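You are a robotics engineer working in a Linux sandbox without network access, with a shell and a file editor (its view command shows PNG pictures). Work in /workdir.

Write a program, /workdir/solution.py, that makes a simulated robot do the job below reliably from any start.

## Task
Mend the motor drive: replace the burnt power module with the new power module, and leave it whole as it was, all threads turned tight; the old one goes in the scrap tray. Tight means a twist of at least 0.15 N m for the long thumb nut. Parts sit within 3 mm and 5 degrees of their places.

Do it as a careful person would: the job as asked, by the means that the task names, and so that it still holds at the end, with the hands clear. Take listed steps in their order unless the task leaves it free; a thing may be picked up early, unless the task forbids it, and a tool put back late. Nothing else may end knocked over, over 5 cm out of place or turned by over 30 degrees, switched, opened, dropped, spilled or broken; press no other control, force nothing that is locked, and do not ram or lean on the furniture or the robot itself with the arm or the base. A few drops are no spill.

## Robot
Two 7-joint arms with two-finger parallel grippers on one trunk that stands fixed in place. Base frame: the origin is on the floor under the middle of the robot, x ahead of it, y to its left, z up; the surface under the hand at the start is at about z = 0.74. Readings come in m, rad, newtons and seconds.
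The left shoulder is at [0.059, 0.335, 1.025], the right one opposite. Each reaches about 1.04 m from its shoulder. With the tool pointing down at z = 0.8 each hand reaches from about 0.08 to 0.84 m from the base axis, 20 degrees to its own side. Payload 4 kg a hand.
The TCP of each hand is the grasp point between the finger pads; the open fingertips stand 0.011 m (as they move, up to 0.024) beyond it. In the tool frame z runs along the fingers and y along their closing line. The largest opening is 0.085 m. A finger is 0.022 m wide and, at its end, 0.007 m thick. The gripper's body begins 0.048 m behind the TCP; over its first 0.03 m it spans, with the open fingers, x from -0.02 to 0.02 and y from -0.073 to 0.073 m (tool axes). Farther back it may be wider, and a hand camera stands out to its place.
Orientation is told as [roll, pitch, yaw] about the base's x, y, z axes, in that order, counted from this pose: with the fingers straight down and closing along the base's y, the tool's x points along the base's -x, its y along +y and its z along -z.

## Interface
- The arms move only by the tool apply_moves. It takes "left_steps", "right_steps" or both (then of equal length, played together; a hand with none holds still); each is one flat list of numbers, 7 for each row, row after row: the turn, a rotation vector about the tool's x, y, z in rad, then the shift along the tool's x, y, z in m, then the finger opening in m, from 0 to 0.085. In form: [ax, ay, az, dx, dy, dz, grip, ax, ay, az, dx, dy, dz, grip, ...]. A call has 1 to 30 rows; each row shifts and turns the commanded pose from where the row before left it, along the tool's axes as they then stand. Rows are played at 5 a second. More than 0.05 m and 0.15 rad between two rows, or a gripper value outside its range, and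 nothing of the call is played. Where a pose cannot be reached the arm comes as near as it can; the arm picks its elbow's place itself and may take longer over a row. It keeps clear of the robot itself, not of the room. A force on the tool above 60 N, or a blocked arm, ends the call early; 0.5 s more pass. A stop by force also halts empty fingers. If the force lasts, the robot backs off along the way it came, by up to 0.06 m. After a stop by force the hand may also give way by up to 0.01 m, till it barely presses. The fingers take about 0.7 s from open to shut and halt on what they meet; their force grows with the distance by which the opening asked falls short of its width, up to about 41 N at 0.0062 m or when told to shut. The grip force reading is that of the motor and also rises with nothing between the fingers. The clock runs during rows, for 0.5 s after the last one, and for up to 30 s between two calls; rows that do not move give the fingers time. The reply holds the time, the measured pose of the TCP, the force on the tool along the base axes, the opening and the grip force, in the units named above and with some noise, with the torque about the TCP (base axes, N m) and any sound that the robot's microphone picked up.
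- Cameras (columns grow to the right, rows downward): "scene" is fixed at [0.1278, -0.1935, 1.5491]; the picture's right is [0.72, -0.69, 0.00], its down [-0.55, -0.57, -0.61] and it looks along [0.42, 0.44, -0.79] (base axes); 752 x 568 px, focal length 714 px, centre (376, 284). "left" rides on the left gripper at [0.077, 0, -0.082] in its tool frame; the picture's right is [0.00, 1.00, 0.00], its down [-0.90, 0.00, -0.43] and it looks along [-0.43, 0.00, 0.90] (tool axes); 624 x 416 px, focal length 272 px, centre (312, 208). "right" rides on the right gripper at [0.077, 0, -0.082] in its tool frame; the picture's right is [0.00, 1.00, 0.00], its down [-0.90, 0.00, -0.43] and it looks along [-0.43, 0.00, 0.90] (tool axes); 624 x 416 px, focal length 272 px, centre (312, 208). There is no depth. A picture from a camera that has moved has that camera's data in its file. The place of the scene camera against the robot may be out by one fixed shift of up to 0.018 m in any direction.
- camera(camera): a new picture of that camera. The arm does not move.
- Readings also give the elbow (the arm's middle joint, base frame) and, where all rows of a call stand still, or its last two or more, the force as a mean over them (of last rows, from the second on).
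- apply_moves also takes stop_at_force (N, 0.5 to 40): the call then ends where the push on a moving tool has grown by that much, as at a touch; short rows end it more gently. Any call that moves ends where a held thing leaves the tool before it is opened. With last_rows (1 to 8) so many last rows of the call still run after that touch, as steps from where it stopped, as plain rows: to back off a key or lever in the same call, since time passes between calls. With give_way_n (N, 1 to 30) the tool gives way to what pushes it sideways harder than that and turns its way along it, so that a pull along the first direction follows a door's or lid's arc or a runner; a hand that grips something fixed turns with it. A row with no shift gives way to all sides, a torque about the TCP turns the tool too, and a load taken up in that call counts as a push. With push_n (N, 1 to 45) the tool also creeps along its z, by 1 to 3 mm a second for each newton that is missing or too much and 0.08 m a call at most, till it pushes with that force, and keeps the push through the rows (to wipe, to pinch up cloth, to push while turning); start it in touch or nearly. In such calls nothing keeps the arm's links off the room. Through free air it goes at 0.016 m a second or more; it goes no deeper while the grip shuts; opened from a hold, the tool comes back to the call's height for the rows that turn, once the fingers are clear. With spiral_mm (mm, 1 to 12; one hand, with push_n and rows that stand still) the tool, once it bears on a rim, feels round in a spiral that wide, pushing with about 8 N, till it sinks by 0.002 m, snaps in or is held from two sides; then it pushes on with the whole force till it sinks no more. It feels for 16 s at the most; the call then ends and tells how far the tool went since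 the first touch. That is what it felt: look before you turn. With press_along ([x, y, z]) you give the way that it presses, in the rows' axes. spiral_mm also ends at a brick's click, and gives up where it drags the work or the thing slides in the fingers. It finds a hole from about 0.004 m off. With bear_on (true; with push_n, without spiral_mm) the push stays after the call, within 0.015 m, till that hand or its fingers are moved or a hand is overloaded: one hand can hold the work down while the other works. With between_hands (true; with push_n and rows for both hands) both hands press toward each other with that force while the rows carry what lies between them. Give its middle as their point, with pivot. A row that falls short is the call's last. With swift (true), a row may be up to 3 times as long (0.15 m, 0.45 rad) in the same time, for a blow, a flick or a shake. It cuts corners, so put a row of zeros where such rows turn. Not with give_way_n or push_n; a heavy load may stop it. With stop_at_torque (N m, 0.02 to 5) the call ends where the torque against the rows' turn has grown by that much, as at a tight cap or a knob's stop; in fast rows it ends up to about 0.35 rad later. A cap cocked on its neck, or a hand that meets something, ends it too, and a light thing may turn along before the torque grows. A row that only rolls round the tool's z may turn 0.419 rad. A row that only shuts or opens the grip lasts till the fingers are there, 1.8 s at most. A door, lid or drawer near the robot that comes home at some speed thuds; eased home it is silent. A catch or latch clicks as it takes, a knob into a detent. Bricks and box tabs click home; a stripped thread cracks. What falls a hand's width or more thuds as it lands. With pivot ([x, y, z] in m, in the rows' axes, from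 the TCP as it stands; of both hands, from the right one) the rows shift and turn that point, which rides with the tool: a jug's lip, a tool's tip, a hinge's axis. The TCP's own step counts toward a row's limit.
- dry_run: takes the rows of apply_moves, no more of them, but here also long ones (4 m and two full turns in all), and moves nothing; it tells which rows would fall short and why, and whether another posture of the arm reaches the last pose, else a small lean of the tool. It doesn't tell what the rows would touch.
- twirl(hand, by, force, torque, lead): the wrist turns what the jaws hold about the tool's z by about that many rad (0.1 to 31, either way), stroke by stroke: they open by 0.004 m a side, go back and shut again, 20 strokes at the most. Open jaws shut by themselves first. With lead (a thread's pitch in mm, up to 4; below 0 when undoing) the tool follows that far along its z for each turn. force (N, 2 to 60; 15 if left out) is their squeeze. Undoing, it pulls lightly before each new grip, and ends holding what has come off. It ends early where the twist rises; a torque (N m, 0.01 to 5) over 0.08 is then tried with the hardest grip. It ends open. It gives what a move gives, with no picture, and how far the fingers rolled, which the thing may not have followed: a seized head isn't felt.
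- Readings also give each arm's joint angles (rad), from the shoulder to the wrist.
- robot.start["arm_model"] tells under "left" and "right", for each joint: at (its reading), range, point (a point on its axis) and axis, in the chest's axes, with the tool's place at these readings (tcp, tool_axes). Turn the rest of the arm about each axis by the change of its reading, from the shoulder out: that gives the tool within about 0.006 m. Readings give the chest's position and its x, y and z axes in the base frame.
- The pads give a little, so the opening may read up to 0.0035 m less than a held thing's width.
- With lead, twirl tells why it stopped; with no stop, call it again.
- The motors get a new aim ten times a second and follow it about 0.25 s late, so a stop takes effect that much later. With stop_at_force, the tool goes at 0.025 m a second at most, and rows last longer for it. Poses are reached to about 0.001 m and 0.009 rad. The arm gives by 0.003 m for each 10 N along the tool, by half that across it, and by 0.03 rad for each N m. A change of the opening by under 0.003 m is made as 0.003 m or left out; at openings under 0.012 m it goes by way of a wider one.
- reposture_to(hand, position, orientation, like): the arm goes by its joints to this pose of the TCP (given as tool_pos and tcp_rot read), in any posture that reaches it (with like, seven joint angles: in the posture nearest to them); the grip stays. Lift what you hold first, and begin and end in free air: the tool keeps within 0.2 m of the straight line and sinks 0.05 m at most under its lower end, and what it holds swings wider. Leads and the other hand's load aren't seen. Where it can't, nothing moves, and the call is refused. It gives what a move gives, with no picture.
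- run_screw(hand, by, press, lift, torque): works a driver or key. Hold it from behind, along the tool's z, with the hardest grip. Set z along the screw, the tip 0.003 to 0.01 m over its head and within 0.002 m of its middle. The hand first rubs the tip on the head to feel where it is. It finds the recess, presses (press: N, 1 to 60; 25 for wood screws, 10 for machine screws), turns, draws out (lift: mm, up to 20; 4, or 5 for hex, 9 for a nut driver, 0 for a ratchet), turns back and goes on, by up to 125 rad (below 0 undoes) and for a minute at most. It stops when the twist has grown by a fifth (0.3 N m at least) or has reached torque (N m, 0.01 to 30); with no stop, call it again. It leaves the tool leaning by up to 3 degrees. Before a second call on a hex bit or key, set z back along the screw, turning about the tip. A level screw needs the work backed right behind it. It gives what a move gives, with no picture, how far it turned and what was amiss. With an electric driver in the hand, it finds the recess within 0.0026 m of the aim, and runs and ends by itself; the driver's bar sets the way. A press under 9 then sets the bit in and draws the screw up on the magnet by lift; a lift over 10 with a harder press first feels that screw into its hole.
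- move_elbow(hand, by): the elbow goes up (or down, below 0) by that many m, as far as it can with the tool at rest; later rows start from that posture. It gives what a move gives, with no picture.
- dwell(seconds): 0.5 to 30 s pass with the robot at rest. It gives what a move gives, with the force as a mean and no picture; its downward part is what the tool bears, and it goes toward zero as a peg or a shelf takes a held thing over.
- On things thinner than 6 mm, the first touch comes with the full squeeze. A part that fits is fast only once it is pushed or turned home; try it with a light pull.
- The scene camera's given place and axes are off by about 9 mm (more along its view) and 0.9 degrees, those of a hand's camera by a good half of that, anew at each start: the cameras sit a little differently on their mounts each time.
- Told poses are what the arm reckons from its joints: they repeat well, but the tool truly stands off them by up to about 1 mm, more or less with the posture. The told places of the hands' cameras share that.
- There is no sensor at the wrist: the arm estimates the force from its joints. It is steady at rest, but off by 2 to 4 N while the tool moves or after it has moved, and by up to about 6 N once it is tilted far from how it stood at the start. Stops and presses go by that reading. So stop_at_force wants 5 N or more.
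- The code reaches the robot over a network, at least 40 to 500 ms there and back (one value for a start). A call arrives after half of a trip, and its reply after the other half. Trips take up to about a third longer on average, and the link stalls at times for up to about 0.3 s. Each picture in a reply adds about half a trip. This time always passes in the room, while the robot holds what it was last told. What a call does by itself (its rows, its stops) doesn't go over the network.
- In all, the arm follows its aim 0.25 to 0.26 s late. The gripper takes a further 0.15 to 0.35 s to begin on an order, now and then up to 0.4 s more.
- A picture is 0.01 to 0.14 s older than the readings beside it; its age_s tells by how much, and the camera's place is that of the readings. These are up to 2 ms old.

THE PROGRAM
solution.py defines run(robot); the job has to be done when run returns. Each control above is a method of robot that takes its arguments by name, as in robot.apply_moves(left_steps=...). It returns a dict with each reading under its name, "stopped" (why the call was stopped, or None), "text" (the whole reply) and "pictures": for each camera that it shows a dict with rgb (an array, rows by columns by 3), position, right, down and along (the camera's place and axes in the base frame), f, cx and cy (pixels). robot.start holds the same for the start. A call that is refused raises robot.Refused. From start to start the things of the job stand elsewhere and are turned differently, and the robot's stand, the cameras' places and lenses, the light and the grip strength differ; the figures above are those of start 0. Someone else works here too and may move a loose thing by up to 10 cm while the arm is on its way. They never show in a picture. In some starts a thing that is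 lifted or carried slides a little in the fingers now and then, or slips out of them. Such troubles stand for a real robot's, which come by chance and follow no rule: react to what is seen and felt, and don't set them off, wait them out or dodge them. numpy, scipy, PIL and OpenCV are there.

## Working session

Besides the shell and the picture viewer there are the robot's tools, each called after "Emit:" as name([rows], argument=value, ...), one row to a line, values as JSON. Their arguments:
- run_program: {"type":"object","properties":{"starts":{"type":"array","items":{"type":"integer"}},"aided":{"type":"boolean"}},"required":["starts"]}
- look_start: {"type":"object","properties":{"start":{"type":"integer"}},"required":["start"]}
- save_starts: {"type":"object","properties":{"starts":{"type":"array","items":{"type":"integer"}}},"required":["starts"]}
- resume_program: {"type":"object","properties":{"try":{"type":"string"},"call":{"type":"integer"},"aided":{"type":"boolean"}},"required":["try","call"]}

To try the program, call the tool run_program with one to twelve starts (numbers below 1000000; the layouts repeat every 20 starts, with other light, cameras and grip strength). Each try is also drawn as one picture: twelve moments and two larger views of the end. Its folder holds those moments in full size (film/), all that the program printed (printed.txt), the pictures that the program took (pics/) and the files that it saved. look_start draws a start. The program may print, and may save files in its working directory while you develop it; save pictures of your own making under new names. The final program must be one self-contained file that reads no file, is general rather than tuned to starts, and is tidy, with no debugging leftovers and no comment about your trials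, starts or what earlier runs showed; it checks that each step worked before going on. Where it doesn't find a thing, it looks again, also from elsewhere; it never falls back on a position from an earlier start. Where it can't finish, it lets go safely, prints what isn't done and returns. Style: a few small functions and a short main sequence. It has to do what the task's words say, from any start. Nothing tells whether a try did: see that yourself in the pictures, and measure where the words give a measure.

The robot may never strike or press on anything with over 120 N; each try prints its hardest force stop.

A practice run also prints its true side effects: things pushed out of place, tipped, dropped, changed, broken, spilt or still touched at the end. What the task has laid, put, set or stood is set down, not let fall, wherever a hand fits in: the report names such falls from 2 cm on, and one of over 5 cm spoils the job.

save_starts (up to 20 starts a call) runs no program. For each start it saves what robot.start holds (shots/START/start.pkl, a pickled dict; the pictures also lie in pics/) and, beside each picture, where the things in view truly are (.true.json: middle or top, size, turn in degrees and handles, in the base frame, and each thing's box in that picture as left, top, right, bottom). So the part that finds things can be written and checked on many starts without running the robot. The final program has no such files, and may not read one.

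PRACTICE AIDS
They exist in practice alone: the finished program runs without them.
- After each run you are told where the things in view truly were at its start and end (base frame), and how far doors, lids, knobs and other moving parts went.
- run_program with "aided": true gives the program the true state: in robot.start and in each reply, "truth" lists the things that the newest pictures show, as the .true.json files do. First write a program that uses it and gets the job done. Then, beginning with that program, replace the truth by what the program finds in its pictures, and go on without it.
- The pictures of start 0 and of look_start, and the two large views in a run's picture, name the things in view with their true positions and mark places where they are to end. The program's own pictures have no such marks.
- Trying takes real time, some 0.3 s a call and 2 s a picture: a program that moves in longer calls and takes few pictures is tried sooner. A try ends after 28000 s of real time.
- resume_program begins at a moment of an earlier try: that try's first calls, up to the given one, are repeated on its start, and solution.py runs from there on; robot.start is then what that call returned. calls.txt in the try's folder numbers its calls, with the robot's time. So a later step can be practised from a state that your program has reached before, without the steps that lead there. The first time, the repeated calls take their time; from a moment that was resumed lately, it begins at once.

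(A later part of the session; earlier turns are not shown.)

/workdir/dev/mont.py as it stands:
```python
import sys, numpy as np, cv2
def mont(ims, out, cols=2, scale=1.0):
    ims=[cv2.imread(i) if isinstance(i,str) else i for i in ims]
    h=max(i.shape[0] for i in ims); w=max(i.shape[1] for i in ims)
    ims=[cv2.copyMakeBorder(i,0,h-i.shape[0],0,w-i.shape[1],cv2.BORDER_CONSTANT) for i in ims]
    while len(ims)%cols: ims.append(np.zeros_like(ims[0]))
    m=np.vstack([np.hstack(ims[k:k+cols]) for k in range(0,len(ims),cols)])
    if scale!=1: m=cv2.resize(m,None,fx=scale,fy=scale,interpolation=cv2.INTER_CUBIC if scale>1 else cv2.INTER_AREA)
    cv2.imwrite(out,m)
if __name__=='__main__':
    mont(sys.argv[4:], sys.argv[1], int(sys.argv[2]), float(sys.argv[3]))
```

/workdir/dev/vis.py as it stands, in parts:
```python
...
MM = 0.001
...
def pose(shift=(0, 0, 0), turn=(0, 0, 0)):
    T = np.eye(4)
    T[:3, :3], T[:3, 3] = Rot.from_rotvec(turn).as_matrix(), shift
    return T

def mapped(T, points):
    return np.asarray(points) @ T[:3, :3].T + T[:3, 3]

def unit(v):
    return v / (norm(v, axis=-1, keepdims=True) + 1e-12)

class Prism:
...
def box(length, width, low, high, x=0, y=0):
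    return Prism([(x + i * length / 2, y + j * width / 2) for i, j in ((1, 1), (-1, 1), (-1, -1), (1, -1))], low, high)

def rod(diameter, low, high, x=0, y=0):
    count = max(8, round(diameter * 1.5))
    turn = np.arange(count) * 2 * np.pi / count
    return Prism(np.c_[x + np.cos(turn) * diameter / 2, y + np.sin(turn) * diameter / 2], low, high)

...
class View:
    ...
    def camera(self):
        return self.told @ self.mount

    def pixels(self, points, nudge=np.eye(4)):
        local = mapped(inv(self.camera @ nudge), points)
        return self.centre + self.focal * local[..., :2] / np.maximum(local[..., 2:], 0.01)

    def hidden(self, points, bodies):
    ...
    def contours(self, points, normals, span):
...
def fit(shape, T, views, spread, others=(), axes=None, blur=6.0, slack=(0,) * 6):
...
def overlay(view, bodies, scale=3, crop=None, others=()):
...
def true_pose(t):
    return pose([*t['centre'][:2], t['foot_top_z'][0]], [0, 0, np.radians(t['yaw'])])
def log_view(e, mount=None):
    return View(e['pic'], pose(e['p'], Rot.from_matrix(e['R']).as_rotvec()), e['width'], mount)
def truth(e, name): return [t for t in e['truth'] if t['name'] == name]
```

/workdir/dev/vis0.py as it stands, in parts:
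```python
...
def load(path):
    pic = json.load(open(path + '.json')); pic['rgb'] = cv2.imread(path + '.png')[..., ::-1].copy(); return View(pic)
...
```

View /workdir/tmp/a.png

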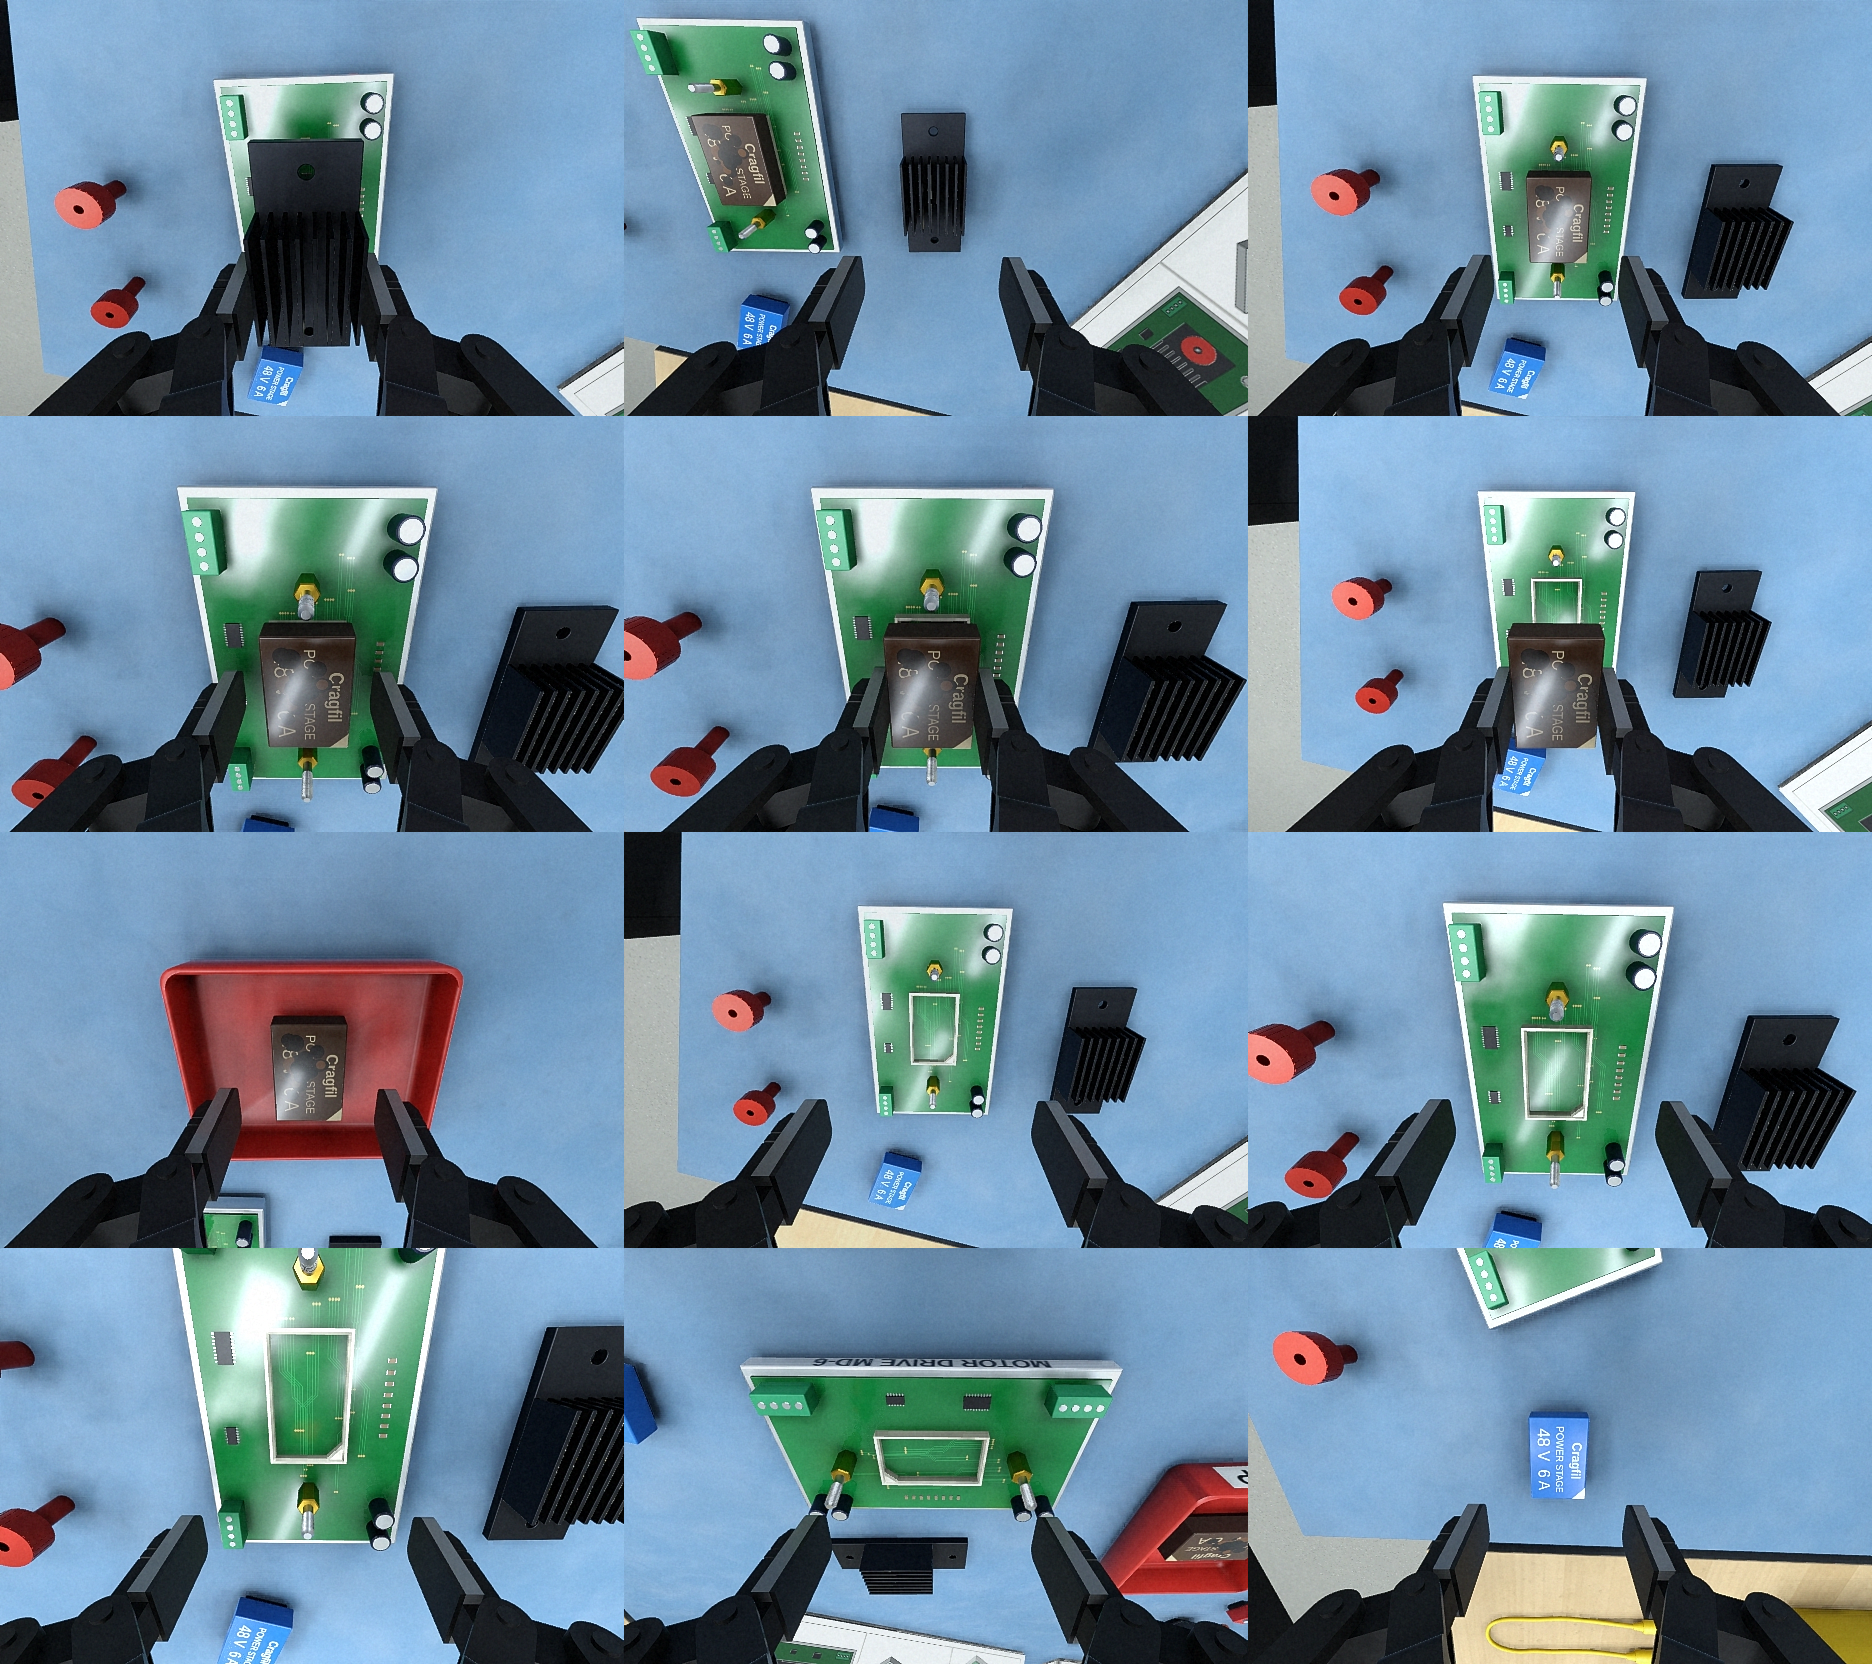

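View /workdir/tmp/b.png

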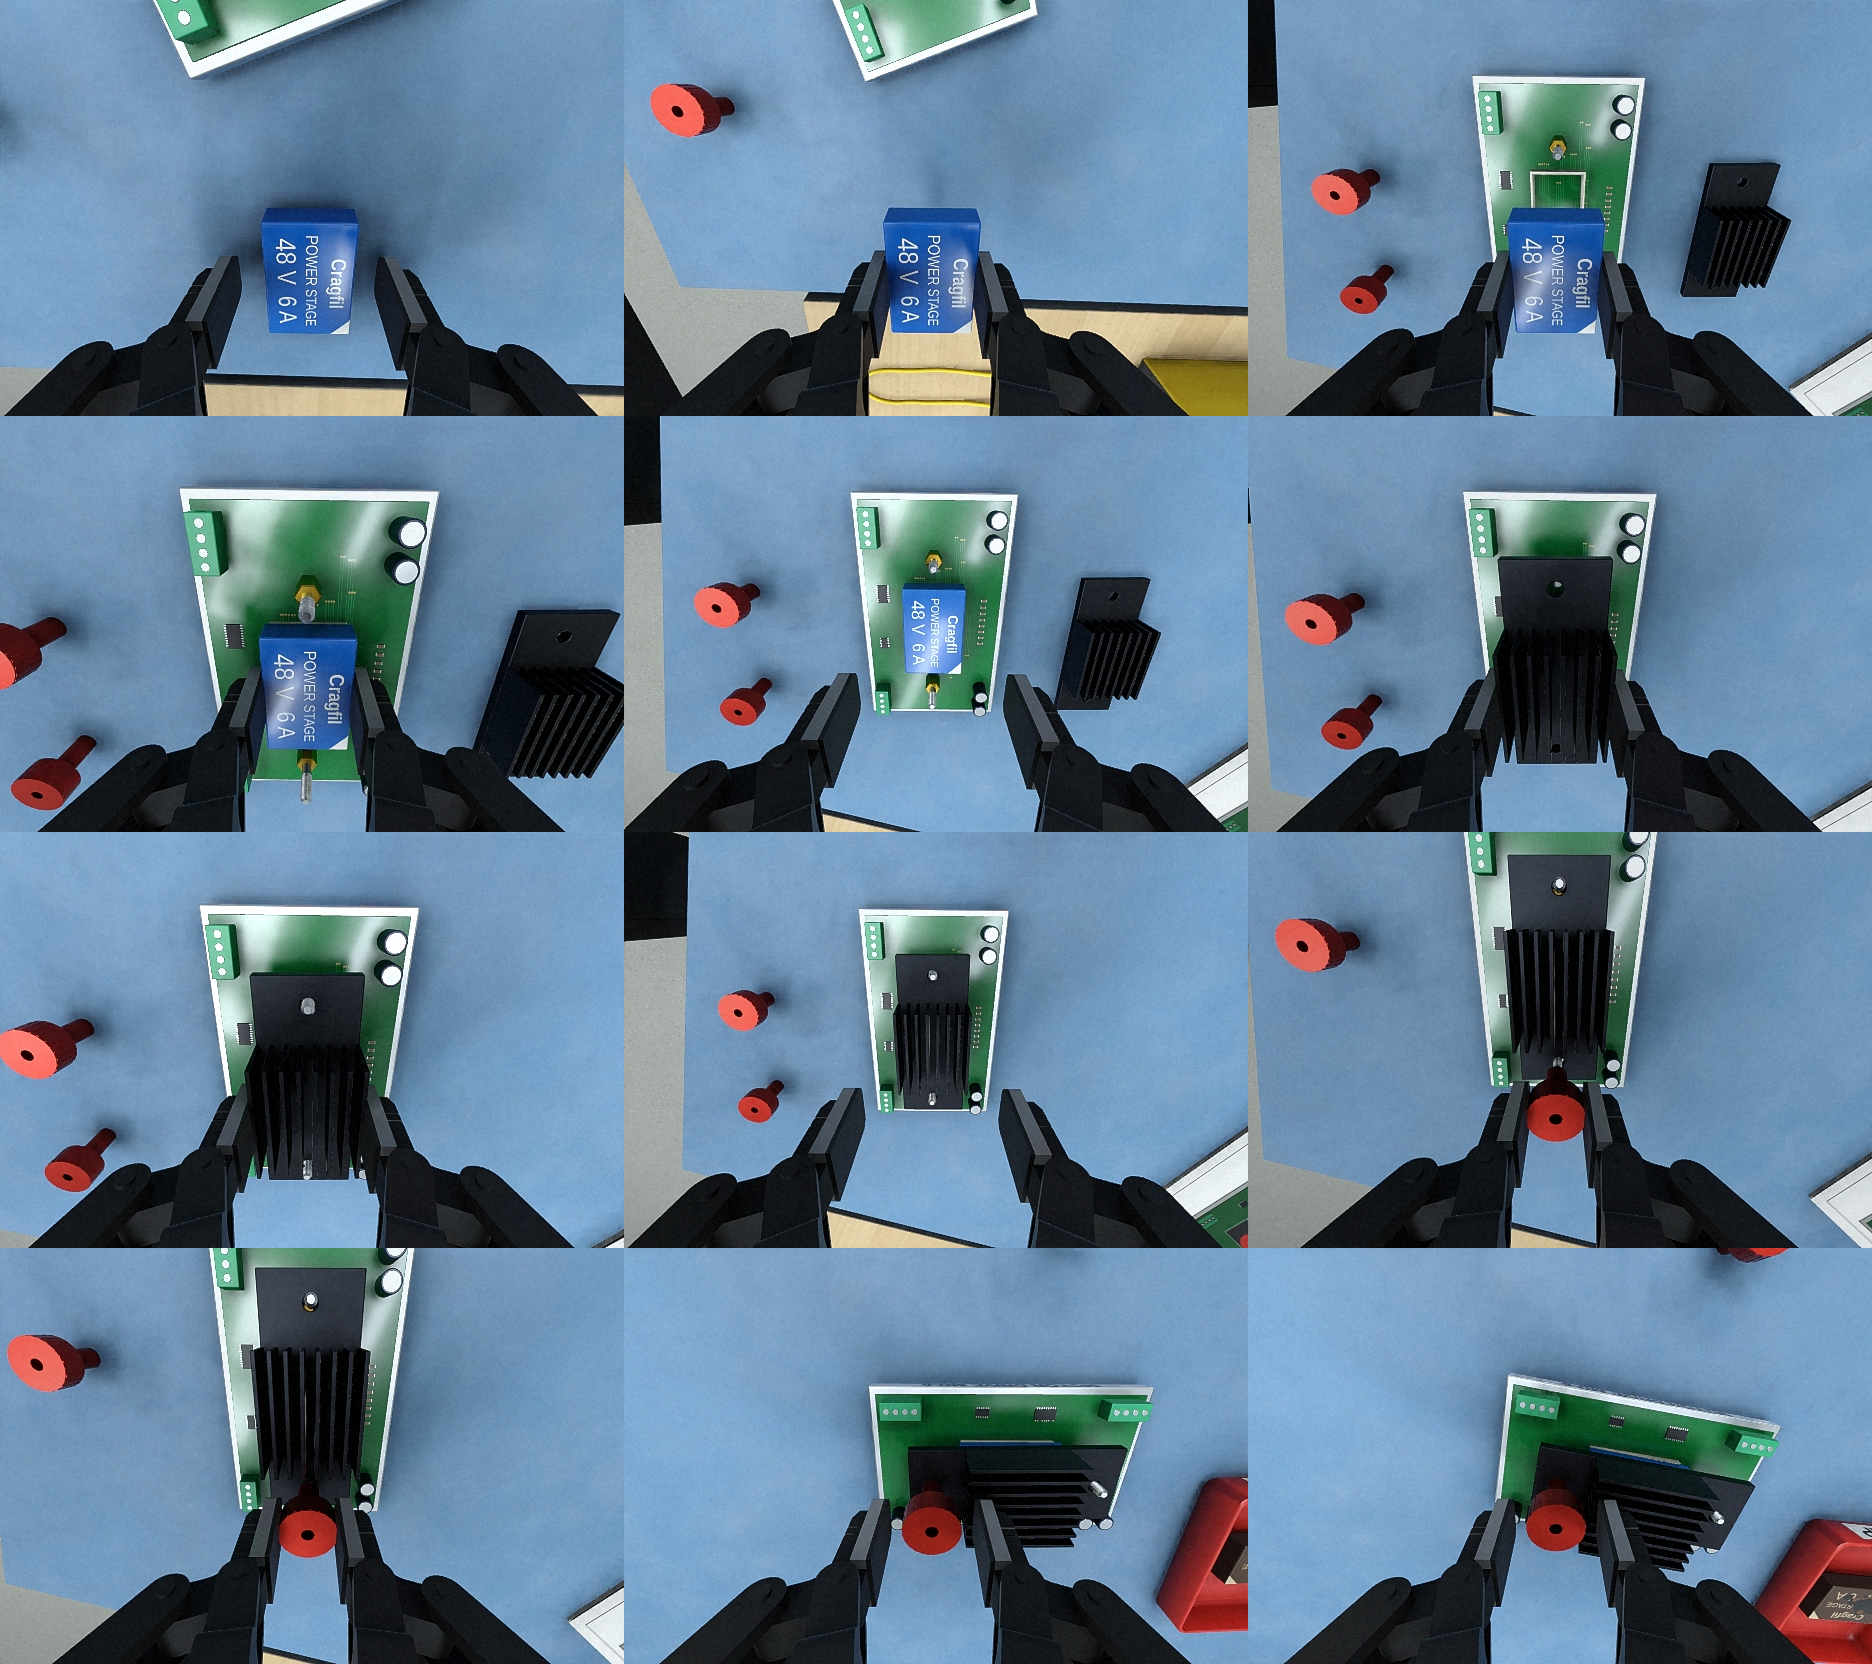

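```bash
cd /workdir; cat > dev/ba.py <<'EOF'
import sys; sys.path.insert(0,'/workdir/dev')
from vis import *
import vis
np.set_printoptions(precision=2, suppress=True, linewidth=180)
def sel(view, shape, T, others):
    edges = np.vstack([p.edges for p in shape]); idx=np.arange(len(edges))
    sight = unit(mapped(inv(T), view.camera[:3, 3]) - edges[:, 0])
    facing = (np.einsum('ij,ikj->ik', sight, edges[:, 2:]) > 0).sum(1)
    sharp = (edges[:, 2] * edges[:, 3]).sum(1) < 0.5
    idx = idx[(facing == 1) | (facing == 2) & sharp]
    return idx[~view.hidden(mapped(T, edges[idx, 0]), [(shape, T), *others])]
def bundle(D, freeD, shapes, obs, poses, spreads, mounts, widths, dsig=2.0, slack=np.array([.004]*3+[.008]*3)):
    """obs: list of (view, mountkey, [(shapename, posekey)])"""
    names=list(freeD); col={}; n=len(names)
    for k in poses: col[('p',k)]=n; n+=6
    for k in mounts: col[('m',k)]=n; n+=6
    D0=dict(D); acc=np.zeros(n)
    for width in widths:
        S={k:f(D) for k,f in shapes.items()}
        E={k:np.vstack([p.edges for p in s]) for k,s in S.items()}
        dE={}
        for k,f in shapes.items():
            dE[k]=[]
            for nm in names:
                for eps in (1e-3,-1e-3):
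                    e=np.vstack([p.edges for p in f({**D,nm:D[nm]+eps})])
                    if e.shape==E[k].shape: break
                dE[k].append((e[:,0]-E[k][:,0])/eps*dsig)
        A=np.eye(n); b=-acc.copy(); sup=[]; res=[]
        for view,mk,bodies in obs:
            for i,(sn,pk) in enumerate(bodies):
                T=poses[pk]; others=[(S[a],poses[c]) for j,(a,c) in enumerate(bodies) if j!=i]
                idx=sel(view,S[sn],T,others)
                if len(idx)<3: continue
                e=E[sn][idx]; at=view.pixels(mapped(T,e[:,0]))
                nr=unit(view.pixels(mapped(T,e[:,0]+MM*e[:,1]))-at)[:,::-1]*[1,-1]
                off,st=view.contours(at,nr,3*width+1); w=st*np.exp(-.5*(off/width)**2); tot=w.sum(1)
                o=(w*off).sum(1)/(tot+1e-9); w=tot/(tot+.3); sup+=list(w); res+=list(w*o*o)
                J=np.zeros((n,len(idx))); f=lambda p:((p-at)*nr).sum(1)*100
                for j in range(len(names)):
                    if np.abs(dE[sn][j]).max()>0: J[j]=f(view.pixels(mapped(T,e[:,0]+.01*dE[sn][j][idx])))
                for j in range(6):
                    d=np.eye(6)[j]*.01
                    x=d*spreads[pk]; J[col['p',pk]+j]=f(view.pixels(mapped(T@pose(x[:3],x[3:]),e[:,0])))
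                    x=d*slack; J[col['m',mk]+j]=f(view.pixels(mapped(T,e[:,0]),pose(x[:3],x[3:])))
                A+=(J*w)@J.T/width**2; b+=J@(w*o)/width**2
        d=np.linalg.solve(A,b)*1.4; acc+=d
        for j,nm in enumerate(names): D[nm]+=d[j]*dsig
        for k in poses: x=d[col['p',k]:][:6]*spreads[k]; poses[k]=poses[k]@pose(x[:3],x[3:])
        for k in mounts: x=d[col['m',k]:][:6]*slack; mounts[k][:]=mounts[k]@pose(x[:3],x[3:])
        print(f'w={width:.2f} support {np.mean(sup):.3f} rms {np.sqrt(np.sum(res)/np.sum(sup)):.3f}',flush=True)
    sd=np.sqrt(np.diag(np.linalg.inv(A)))*dsig
    print(', '.join(f'{nm}={D[nm]:.2f}' for nm in names))
    return D
def mstr(m): return f'{m[:3,3]*1e3} {np.degrees(Rot.from_matrix(m[:3,:3]).as_rotvec())}'
EOF
cat > dev/t2.py <<'EOF'
from ba import *
from mont import mont
D = dict(pl=160,pw=96,ph=12,bl=154,bw=90,bh=14.5, cl=112,cw=44,c0=33.5,c1=38.5,fl=54,fw=44,c2=61.5, nd=25,n1=61,n2=73,sd=10,nx=44, capd=11,caph=27,capx1=68,capx2=54,capy=35, tl=22,tw=9,th=24,tx=62,ty=-37,topd=9,bore=5)
def whole(D):
    g=type('g',(),D)
    return [box(g.pl,g.pw,0,g.ph), box(g.bl,g.bw,g.ph,g.bh), box(g.cl,g.cw,g.c0,g.c1), box(g.fl,g.fw,g.c1,g.c2)] + [p for s in (1,-1) for p in (rod(g.nd,g.n1,g.n2,s*g.nx), rod(g.bore,g.n2,g.n2+.05,s*g.nx),rod(g.sd,g.c1,g.n1,s*g.nx), rod(g.capd,g.bh,g.caph,s*g.capx1,g.capy), rod(g.capd,g.bh,g.caph,s*g.capx2,g.capy), rod(g.topd,g.caph,g.caph+.05,s*g.capx1,g.capy), rod(g.topd,g.caph,g.caph+.05,s*g.capx2,g.capy), box(g.tl,g.tw,g.bh,g.th,s*g.tx,g.ty))]
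obs=[];poses={};spreads={};mounts={}
for s in range(1,11):
    L=pickle.load(open(f'/workdir/runs/010_start{s}/log.pkl','rb'))
    if s==1: print([ (t['name'],t['size'],t['foot_top_z']) for t in L[0]['truth']])
    m=mounts[s]=np.eye(4); V=[log_view(e,m) for e in L if e['tag'] in ('cal','tilt','far','nut')]
    T0=true_pose(truth(L[0],'motor drive base')[0]); T0[2,3]=.74
    T,q=fit(whole(D),T0,V[1:5],[.005,.005,0,0,0,.05],blur=10,slack=[.004]*3+[.008]*3)
    poses[s]=T; spreads[s]=np.array([.005,.005,0,0,0,.05]); obs+=[(v,s,[('w',s)]) for v in V]
D=bundle(D,list(D),{'w':whole},obs,poses,spreads,mounts,[2.5,2,2,1.5,1.5,1.2,1,1,1,.8,.8,.8,.7,.7,.7,.7])
for s in mounts: print(s,mstr(mounts[s]))
pickle.dump((D,poses,mounts),open('/workdir/tmp/ba1.pkl','wb'))
mont([overlay(v,[(whole(D),poses[s])],4,20) for v,s,_ in obs if s==7][1:5],'/workdir/tmp/a.png',2)
EOF
cd dev; time python t2.py
```

```text
Traceback (most recent call last):
  File "/workdir/dev/t2.py", line 10, in <module>
    if s==1: print([ (t['name'],t['size'],t['foot_top_z']) for t in L[0]['truth']])
                                          ~^^^^^^^^^^^^^^
KeyError: 'foot_top_z'

real	0m1.053s
user	0m0.959s
sys	0m0.182s
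```

```bash
cd /workdir/dev; sed -i "s/t\['foot_top_z'\]) for t in L/t.get('foot_top_z')) for t in L/; s/t\['size'\]/t.get('size')/" t2.py; time python t2.py
```

```text
[('motor drive base', [0.16, 0.096, 0.048], [0.74, 0.788]), ('new power module', [0.058, 0.037, 0.019], [0.74, 0.759]), ('module cooler', [0.112, 0.044, 0.028], [0.773, 0.802]), ('long thumb nut', [0.025, 0.025, 0.034], [0.779, 0.813]), ('long thumb nut', [0.025, 0.025, 0.034], [0.779, 0.813]), ('burnt power module', [0.058, 0.037, 0.019], [0.755, 0.774]), ('scrap', [0.104, 0.124], None), ('motor drive leaflet', [0.42, 0.193, 0.265], [0.74, 1.005]), ('four-pole plug', [0.012, 0.022, 0.022], [0.74, 0.762]), ('radio module', [0.016, 0.024, 0.019], [0.74, 0.759]), ('node chassis', [0.136, 0.08, 0.043], [0.74, 0.783]), ('three-pole plug', [0.012, 0.017, 0.022], [0.74, 0.762]), ('stub antenna', [0.012, 0.012, 0.049], [0.748, 0.797]), ('clip-in fan', [0.036, 0.036, 0.019], [0.74, 0.759]), ('brass thumb nut', [0.02, 0.02, 0.015], [0.748, 0.763]), ('brass thumb nut', [0.02, 0.02, 0.015], [0.748, 0.763])]
w=2.50 support 0.713 rms 0.951
w=2.00 support 0.700 rms 0.635
w=2.00 support 0.701 rms 0.612
w=1.50 support 0.672 rms 0.560
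w=1.50 support 0.676 rms 0.501
w=1.20 support 0.659 rms 0.448
w=1.00 support 0.647 rms 0.401
w=1.00 support 0.650 rms 0.394
w=1.00 support 0.650 rms 0.393
w=0.80 support 0.634 rms 0.374
w=0.80 support 0.633 rms 0.374
w=0.80 support 0.633 rms 0.374
w=0.70 support 0.622 rms 0.364
w=0.70 support 0.622 rms 0.364
w=0.70 support 0.622 rms 0.364
w=0.70 support 0.622 rms 0.364
pl=158.66, pw=94.58, ph=12.15, bl=151.77, bw=87.69, bh=13.39, cl=111.95, cw=44.11, c0=34.04, c1=37.84, fl=53.50, fw=43.75, c2=60.38, nd=25.26, n1=61.56, n2=72.65, sd=10.44, nx=43.93, capd=8.46, caph=26.61, capx1=65.90, capx2=53.00, capy=34.91, tl=21.64, tw=9.60, th=24.58, tx=61.01, ty=-37.00, topd=8.29, bore=5.27
1 [ 0.72  1.98 -7.55] [-0.01  0.09  0.22]
2 [ 0.75 -0.03 -8.11] [ 0.34  0.14 -0.22]
3 [ 4.31 -4.26 -0.63] [0.27 0.6  0.3 ]
4 [-0.32 -2.2  -6.54] [ 0.15  0.09 -0.19]
5 [4.77 3.69 0.65] [ 0.34 -0.09 -0.03]
6 [ 0.26 -7.57  1.98] [0.11 0.18 0.41]
7 [ 1.16 -2.06 -6.98] [-0.14  0.94 -0.16]
8 [3.19 1.9  1.04] [-0.13 -0.26  0.21]
9 [-4.19 -2.33  1.88] [-0.53  0.08 -0.2 ]
10 [2.48 3.78 0.6 ] [0.04 0.01 0.06]
real	1m26.639s
user	1m50.200s
sys	0m8.009s
```

View /workdir/tmp/a.png

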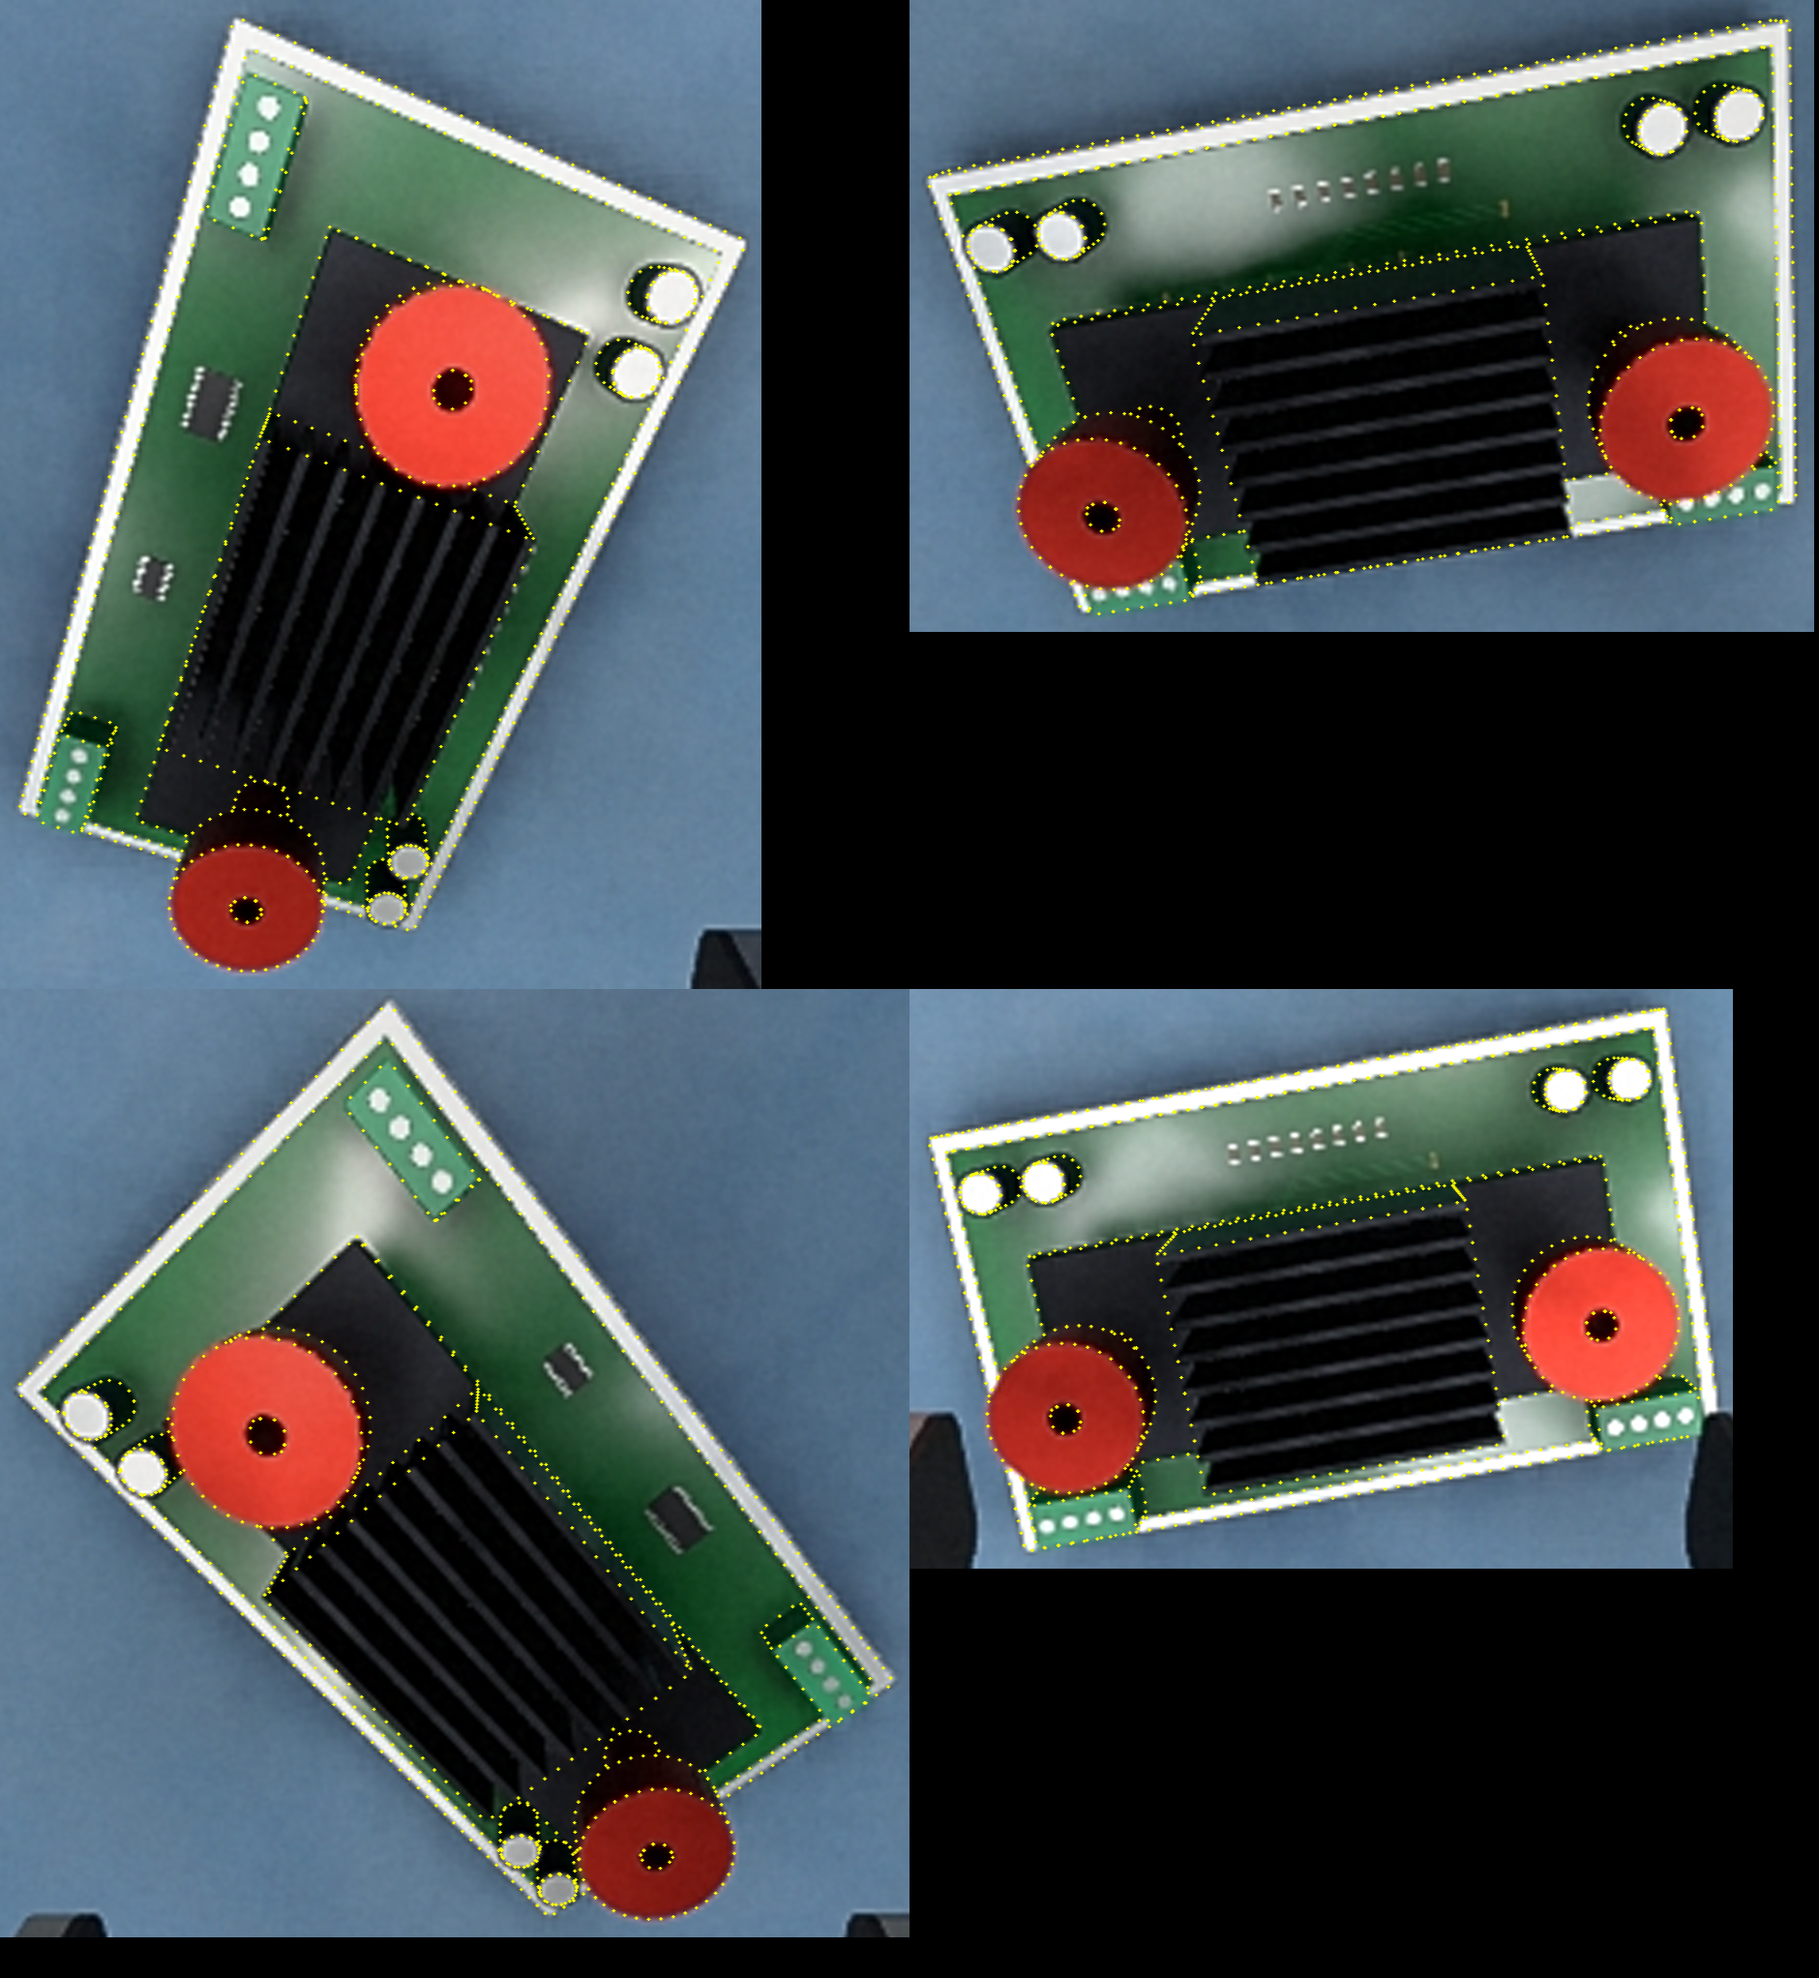

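```bash
cd /workdir/dev; cat > t3.py <<'EOF'
from ba import *
from mont import mont
_,bposes,mounts=pickle.load(open('/workdir/tmp/ba1.pkl','rb'))
D=dict(ml=58,mw=37,m0=4,m1=19,tri=9,tx=28.5,ty=18)
def module(D):
    g=type('g',(),D)
    return [box(g.ml,g.mw,g.m0,g.m1), Prism([(g.tx,g.ty),(g.tx-g.tri,g.ty),(g.tx,g.ty-g.tri)],g.m1,g.m1+.05)]
ims=[]
for s in range(1,11):
    L=pickle.load(open(f'/workdir/runs/010_start{s}/log.pkl','rb'))
    row=[]
    for e in L:
        if e['tag'] in ('mod','mod low','held','carried','back') and truth(e,'new power module'):
            t=truth(e,'new power module')[0]; v=log_view(e,mounts[s]); T0=true_pose(t)
            T,q=fit(module(D),T0,[v],[.003,.003,.003,.02,.02,.05],blur=4)
            print(s,e['tag'],round(q,2),(T-T0)[:3,3]*1e3,np.degrees(Rot.from_matrix((inv(T0)@T)[:3,:3]).as_rotvec()),t['tilt'], mapped(inv(pose(e['p'],Rot.from_matrix(e['R']).as_rotvec())),T[:3,3])*1e3)
            c=v.pixels(mapped(T0,[0,0,.012])).astype(int); im=np.ascontiguousarray(e['pic']['rgb'][...,::-1]); 
            im=cv2.getRectSubPix(im,(150,170),(float(c[0]),float(c[1]))); row.append(im)
    while len(row)<5: row.append(np.zeros((170,150,3),np.uint8))
    ims+=row
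mont(ims,'/workdir/tmp/a.png',10,1.25)
EOF
python t3.py
```

```text
1 mod 0.52 [-0.89 -1.08 -3.89] [ 0.61 -0.77  0.11] 0 [ 18.71  -0.2  124.59]
1 mod low 0.55 [-0.69 -1.5  -3.71] [ 0.77 -0.9  -0.02] 0 [-1.83 -0.86 73.71]
1 held 0.47 [ 0.43 -1.42 -2.76] [ 1.37 -0.75  1.37] 0 [-1.88  0.67 33.26]
1 carried 0.0 [0. 0. 0.] [0. 0. 0.] 180 [-219.48  -38.76  130.7 ]
1 back 0.51 [-1.3  -1.18 -7.47] [ 0.28 -0.97  0.66] 180 [  1.12 -54.13  52.14]
2 mod 0.59 [-0.31 -1.36 -4.6 ] [ 1.23 -0.6   0.63] 0 [ 19.22   0.27 124.46]
2 mod low 0.61 [ 0.23 -2.01 -3.95] [ 2.35 -1.05  1.11] 0 [-1.12  0.28 73.86]
2 held 0.54 [ 0.39 -1.85 -2.8 ] [ 1.13 -0.65  1.35] 0 [-1.27  0.52 33.  ]
2 carried 0.53 [ 0.06 -1.97 -2.42] [1.29 0.04 1.6 ] 0 [-1.05  0.56 32.82]
2 back 0.54 [ 0.98 -1.58 -2.28] [ 1.42 -0.4   1.46] 0 [-0.92  0.61 32.88]
4 mod 0.55 [-0.75 -1.88 -4.51] [ 1.08 -0.77  0.46] 0 [ 18.61   0.37 124.72]
4 mod low 0.56 [-1.13 -2.32 -3.19] [ 0.83 -1.16  0.41] 0 [-2.52  0.21 73.19]
4 held 0.47 [-0.06 -1.83 -2.37] [ 1.24 -0.57  1.09] 0 [-1.49  0.3  32.57]
4 carried 0.52 [-0.76 -2.05 -1.76] [1.52 0.69 1.04] 0 [-1.45  0.48 36.16]
4 back 0.51 [-1.19 -2.55 -3.33] [ 0.59 -1.25  0.54] 0 [-2.28  0.01 37.23]
5 mod 0.55 [ 0.44 -1.14 -4.3 ] [ 1.42 -0.39 -0.07] 0 [ 19.21   1.47 123.9 ]
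5 mod low 0.58 [ 0.03 -1.93 -3.21] [ 0.76 -1.2  -0.13] 0 [-0.89  1.21 73.41]
5 held 0.47 [ 0.19 -1.71 -2.42] [ 0.79 -0.51  0.91] 0 [-0.88  0.77 32.02]
5 carried 0.5 [ 0.41 -2.69 -2.45] [ 0.87 -0.48  0.15] 0 [-1.01  0.32 31.95]
5 back 0.49 [ 0.39 -1.83 -2.49] [ 0.59 -0.61  0.71] 0 [-0.95  0.43 32.49]
6 mod 0.58 [ 0.23 -1.28 -3.6 ] [ 1.75 -0.82  0.63] 0 [ 18.25  -0.53 122.87]
6 mod low 0.6 [ 0.38 -2.24 -4.01] [ 1.81 -1.19  0.74] 0 [-2.33 -0.93 73.3 ]
6 held 0.45 [ 0.94 -1.91 -2.55] [ 1.   -0.46  1.36] 0 [-1.5   0.33 32.05]
6 carried 0.47 [ 1.55 -1.19 -2.74] [ 1.64 -1.67  1.21] 1 [-1.94  0.58 37.03]
6 back 0.49 [ 0.54 -1.92 -1.62] [ 1.18 -1.77  1.61] 1 [-1.66  0.11 37.03]
7 mod 0.61 [ 1.38 -1.62 -3.95] [ 1.15 -0.83  0.18] 0 [ 18.02   1.19 123.  ]
7 mod low 0.59 [ 1.53 -2.35 -3.77] [ 0.79 -1.48  0.11] 0 [-2.57  1.1  72.96]
7 held 0.48 [ 2.22 -1.63 -3.11] [ 0.68 -0.94  0.96] 0 [-2.07  0.96 32.41]
7 carried 0.53 [ 2.02 -0.69 -1.8 ] [0.92 1.21 1.57] 0 [-1.07  0.94 31.4 ]
7 back 0.48 [ 2.13 -2.22 -2.98] [ 0.95 -0.93  1.41] 0 [-2.3   0.95 36.18]
8 mod 0.55 [ 0.75 -0.81 -4.35] [ 1.66 -0.78  0.28] 0 [ 19.89   1.82 124.32]
8 mod low 0.59 [ 0.3  -1.42 -3.5 ] [ 0.86 -1.31  0.35] 0 [-1.12  1.37 73.3 ]
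8 held 0.51 [-0.88 -0.6  -2.23] [ 1.4  -0.09  0.18] 0 [ 58.61 -31.39  32.42]
8 carried 0.0 [0. 0. 0.] [0. 0. 0.] 0 [-155.72  -18.81  130.21]
8 back 0.51 [-0.81 -0.41 -2.89] [ 1.36 -0.15  0.29] 0 [ 59.4  -31.1   47.53]
9 mod 0.53 [-0.01  1.12 -3.83] [-0.82  0.43  0.49] 0 [ 19.42  -0.04 124.13]
9 mod low 0.56 [-0.27  1.92 -3.62] [-1.    1.52  0.68] 0 [-1.92  0.02 73.72]
9 held 0.44 [ 0.23  1.51 -1.94] [ 0.1   0.44 -0.73] 0 [-1.28 -0.3  32.44]
9 carried 0.53 [ 1.07  2.06 -2.82] [-0.49  1.02 -0.24] 0 [-1.62 -0.09 32.62]
9 back 0.43 [ 0.9   1.01 -2.61] [-0.08  0.54 -0.75] 0 [-1.16 -0.52 32.81]
10 mod 0.53 [-0.33  0.92 -4.2 ] [-0.88  0.66  0.05] 0 [ 18.39   0.98 125.06]
10 mod low 0.57 [-0.81  2.06 -3.94] [-1.12  1.74  0.17] 0 [-2.97  1.95 75.25]
10 held 0.48 [-0.34  1.63 -3.05] [-0.12  0.77 -0.95] 0 [-2.48 -0.81 34.75]
10 carried 0.48 [ 0.18  1.05 -1.81] [-0.3   0.07 -0.51] 1 [-1.89 -0.71 36.11]
10 back 0.49 [ 0.52  2.03 -2.7 ] [-0.2   0.18 -0.99] 1 [-2.7  -0.51 36.6 ]
```

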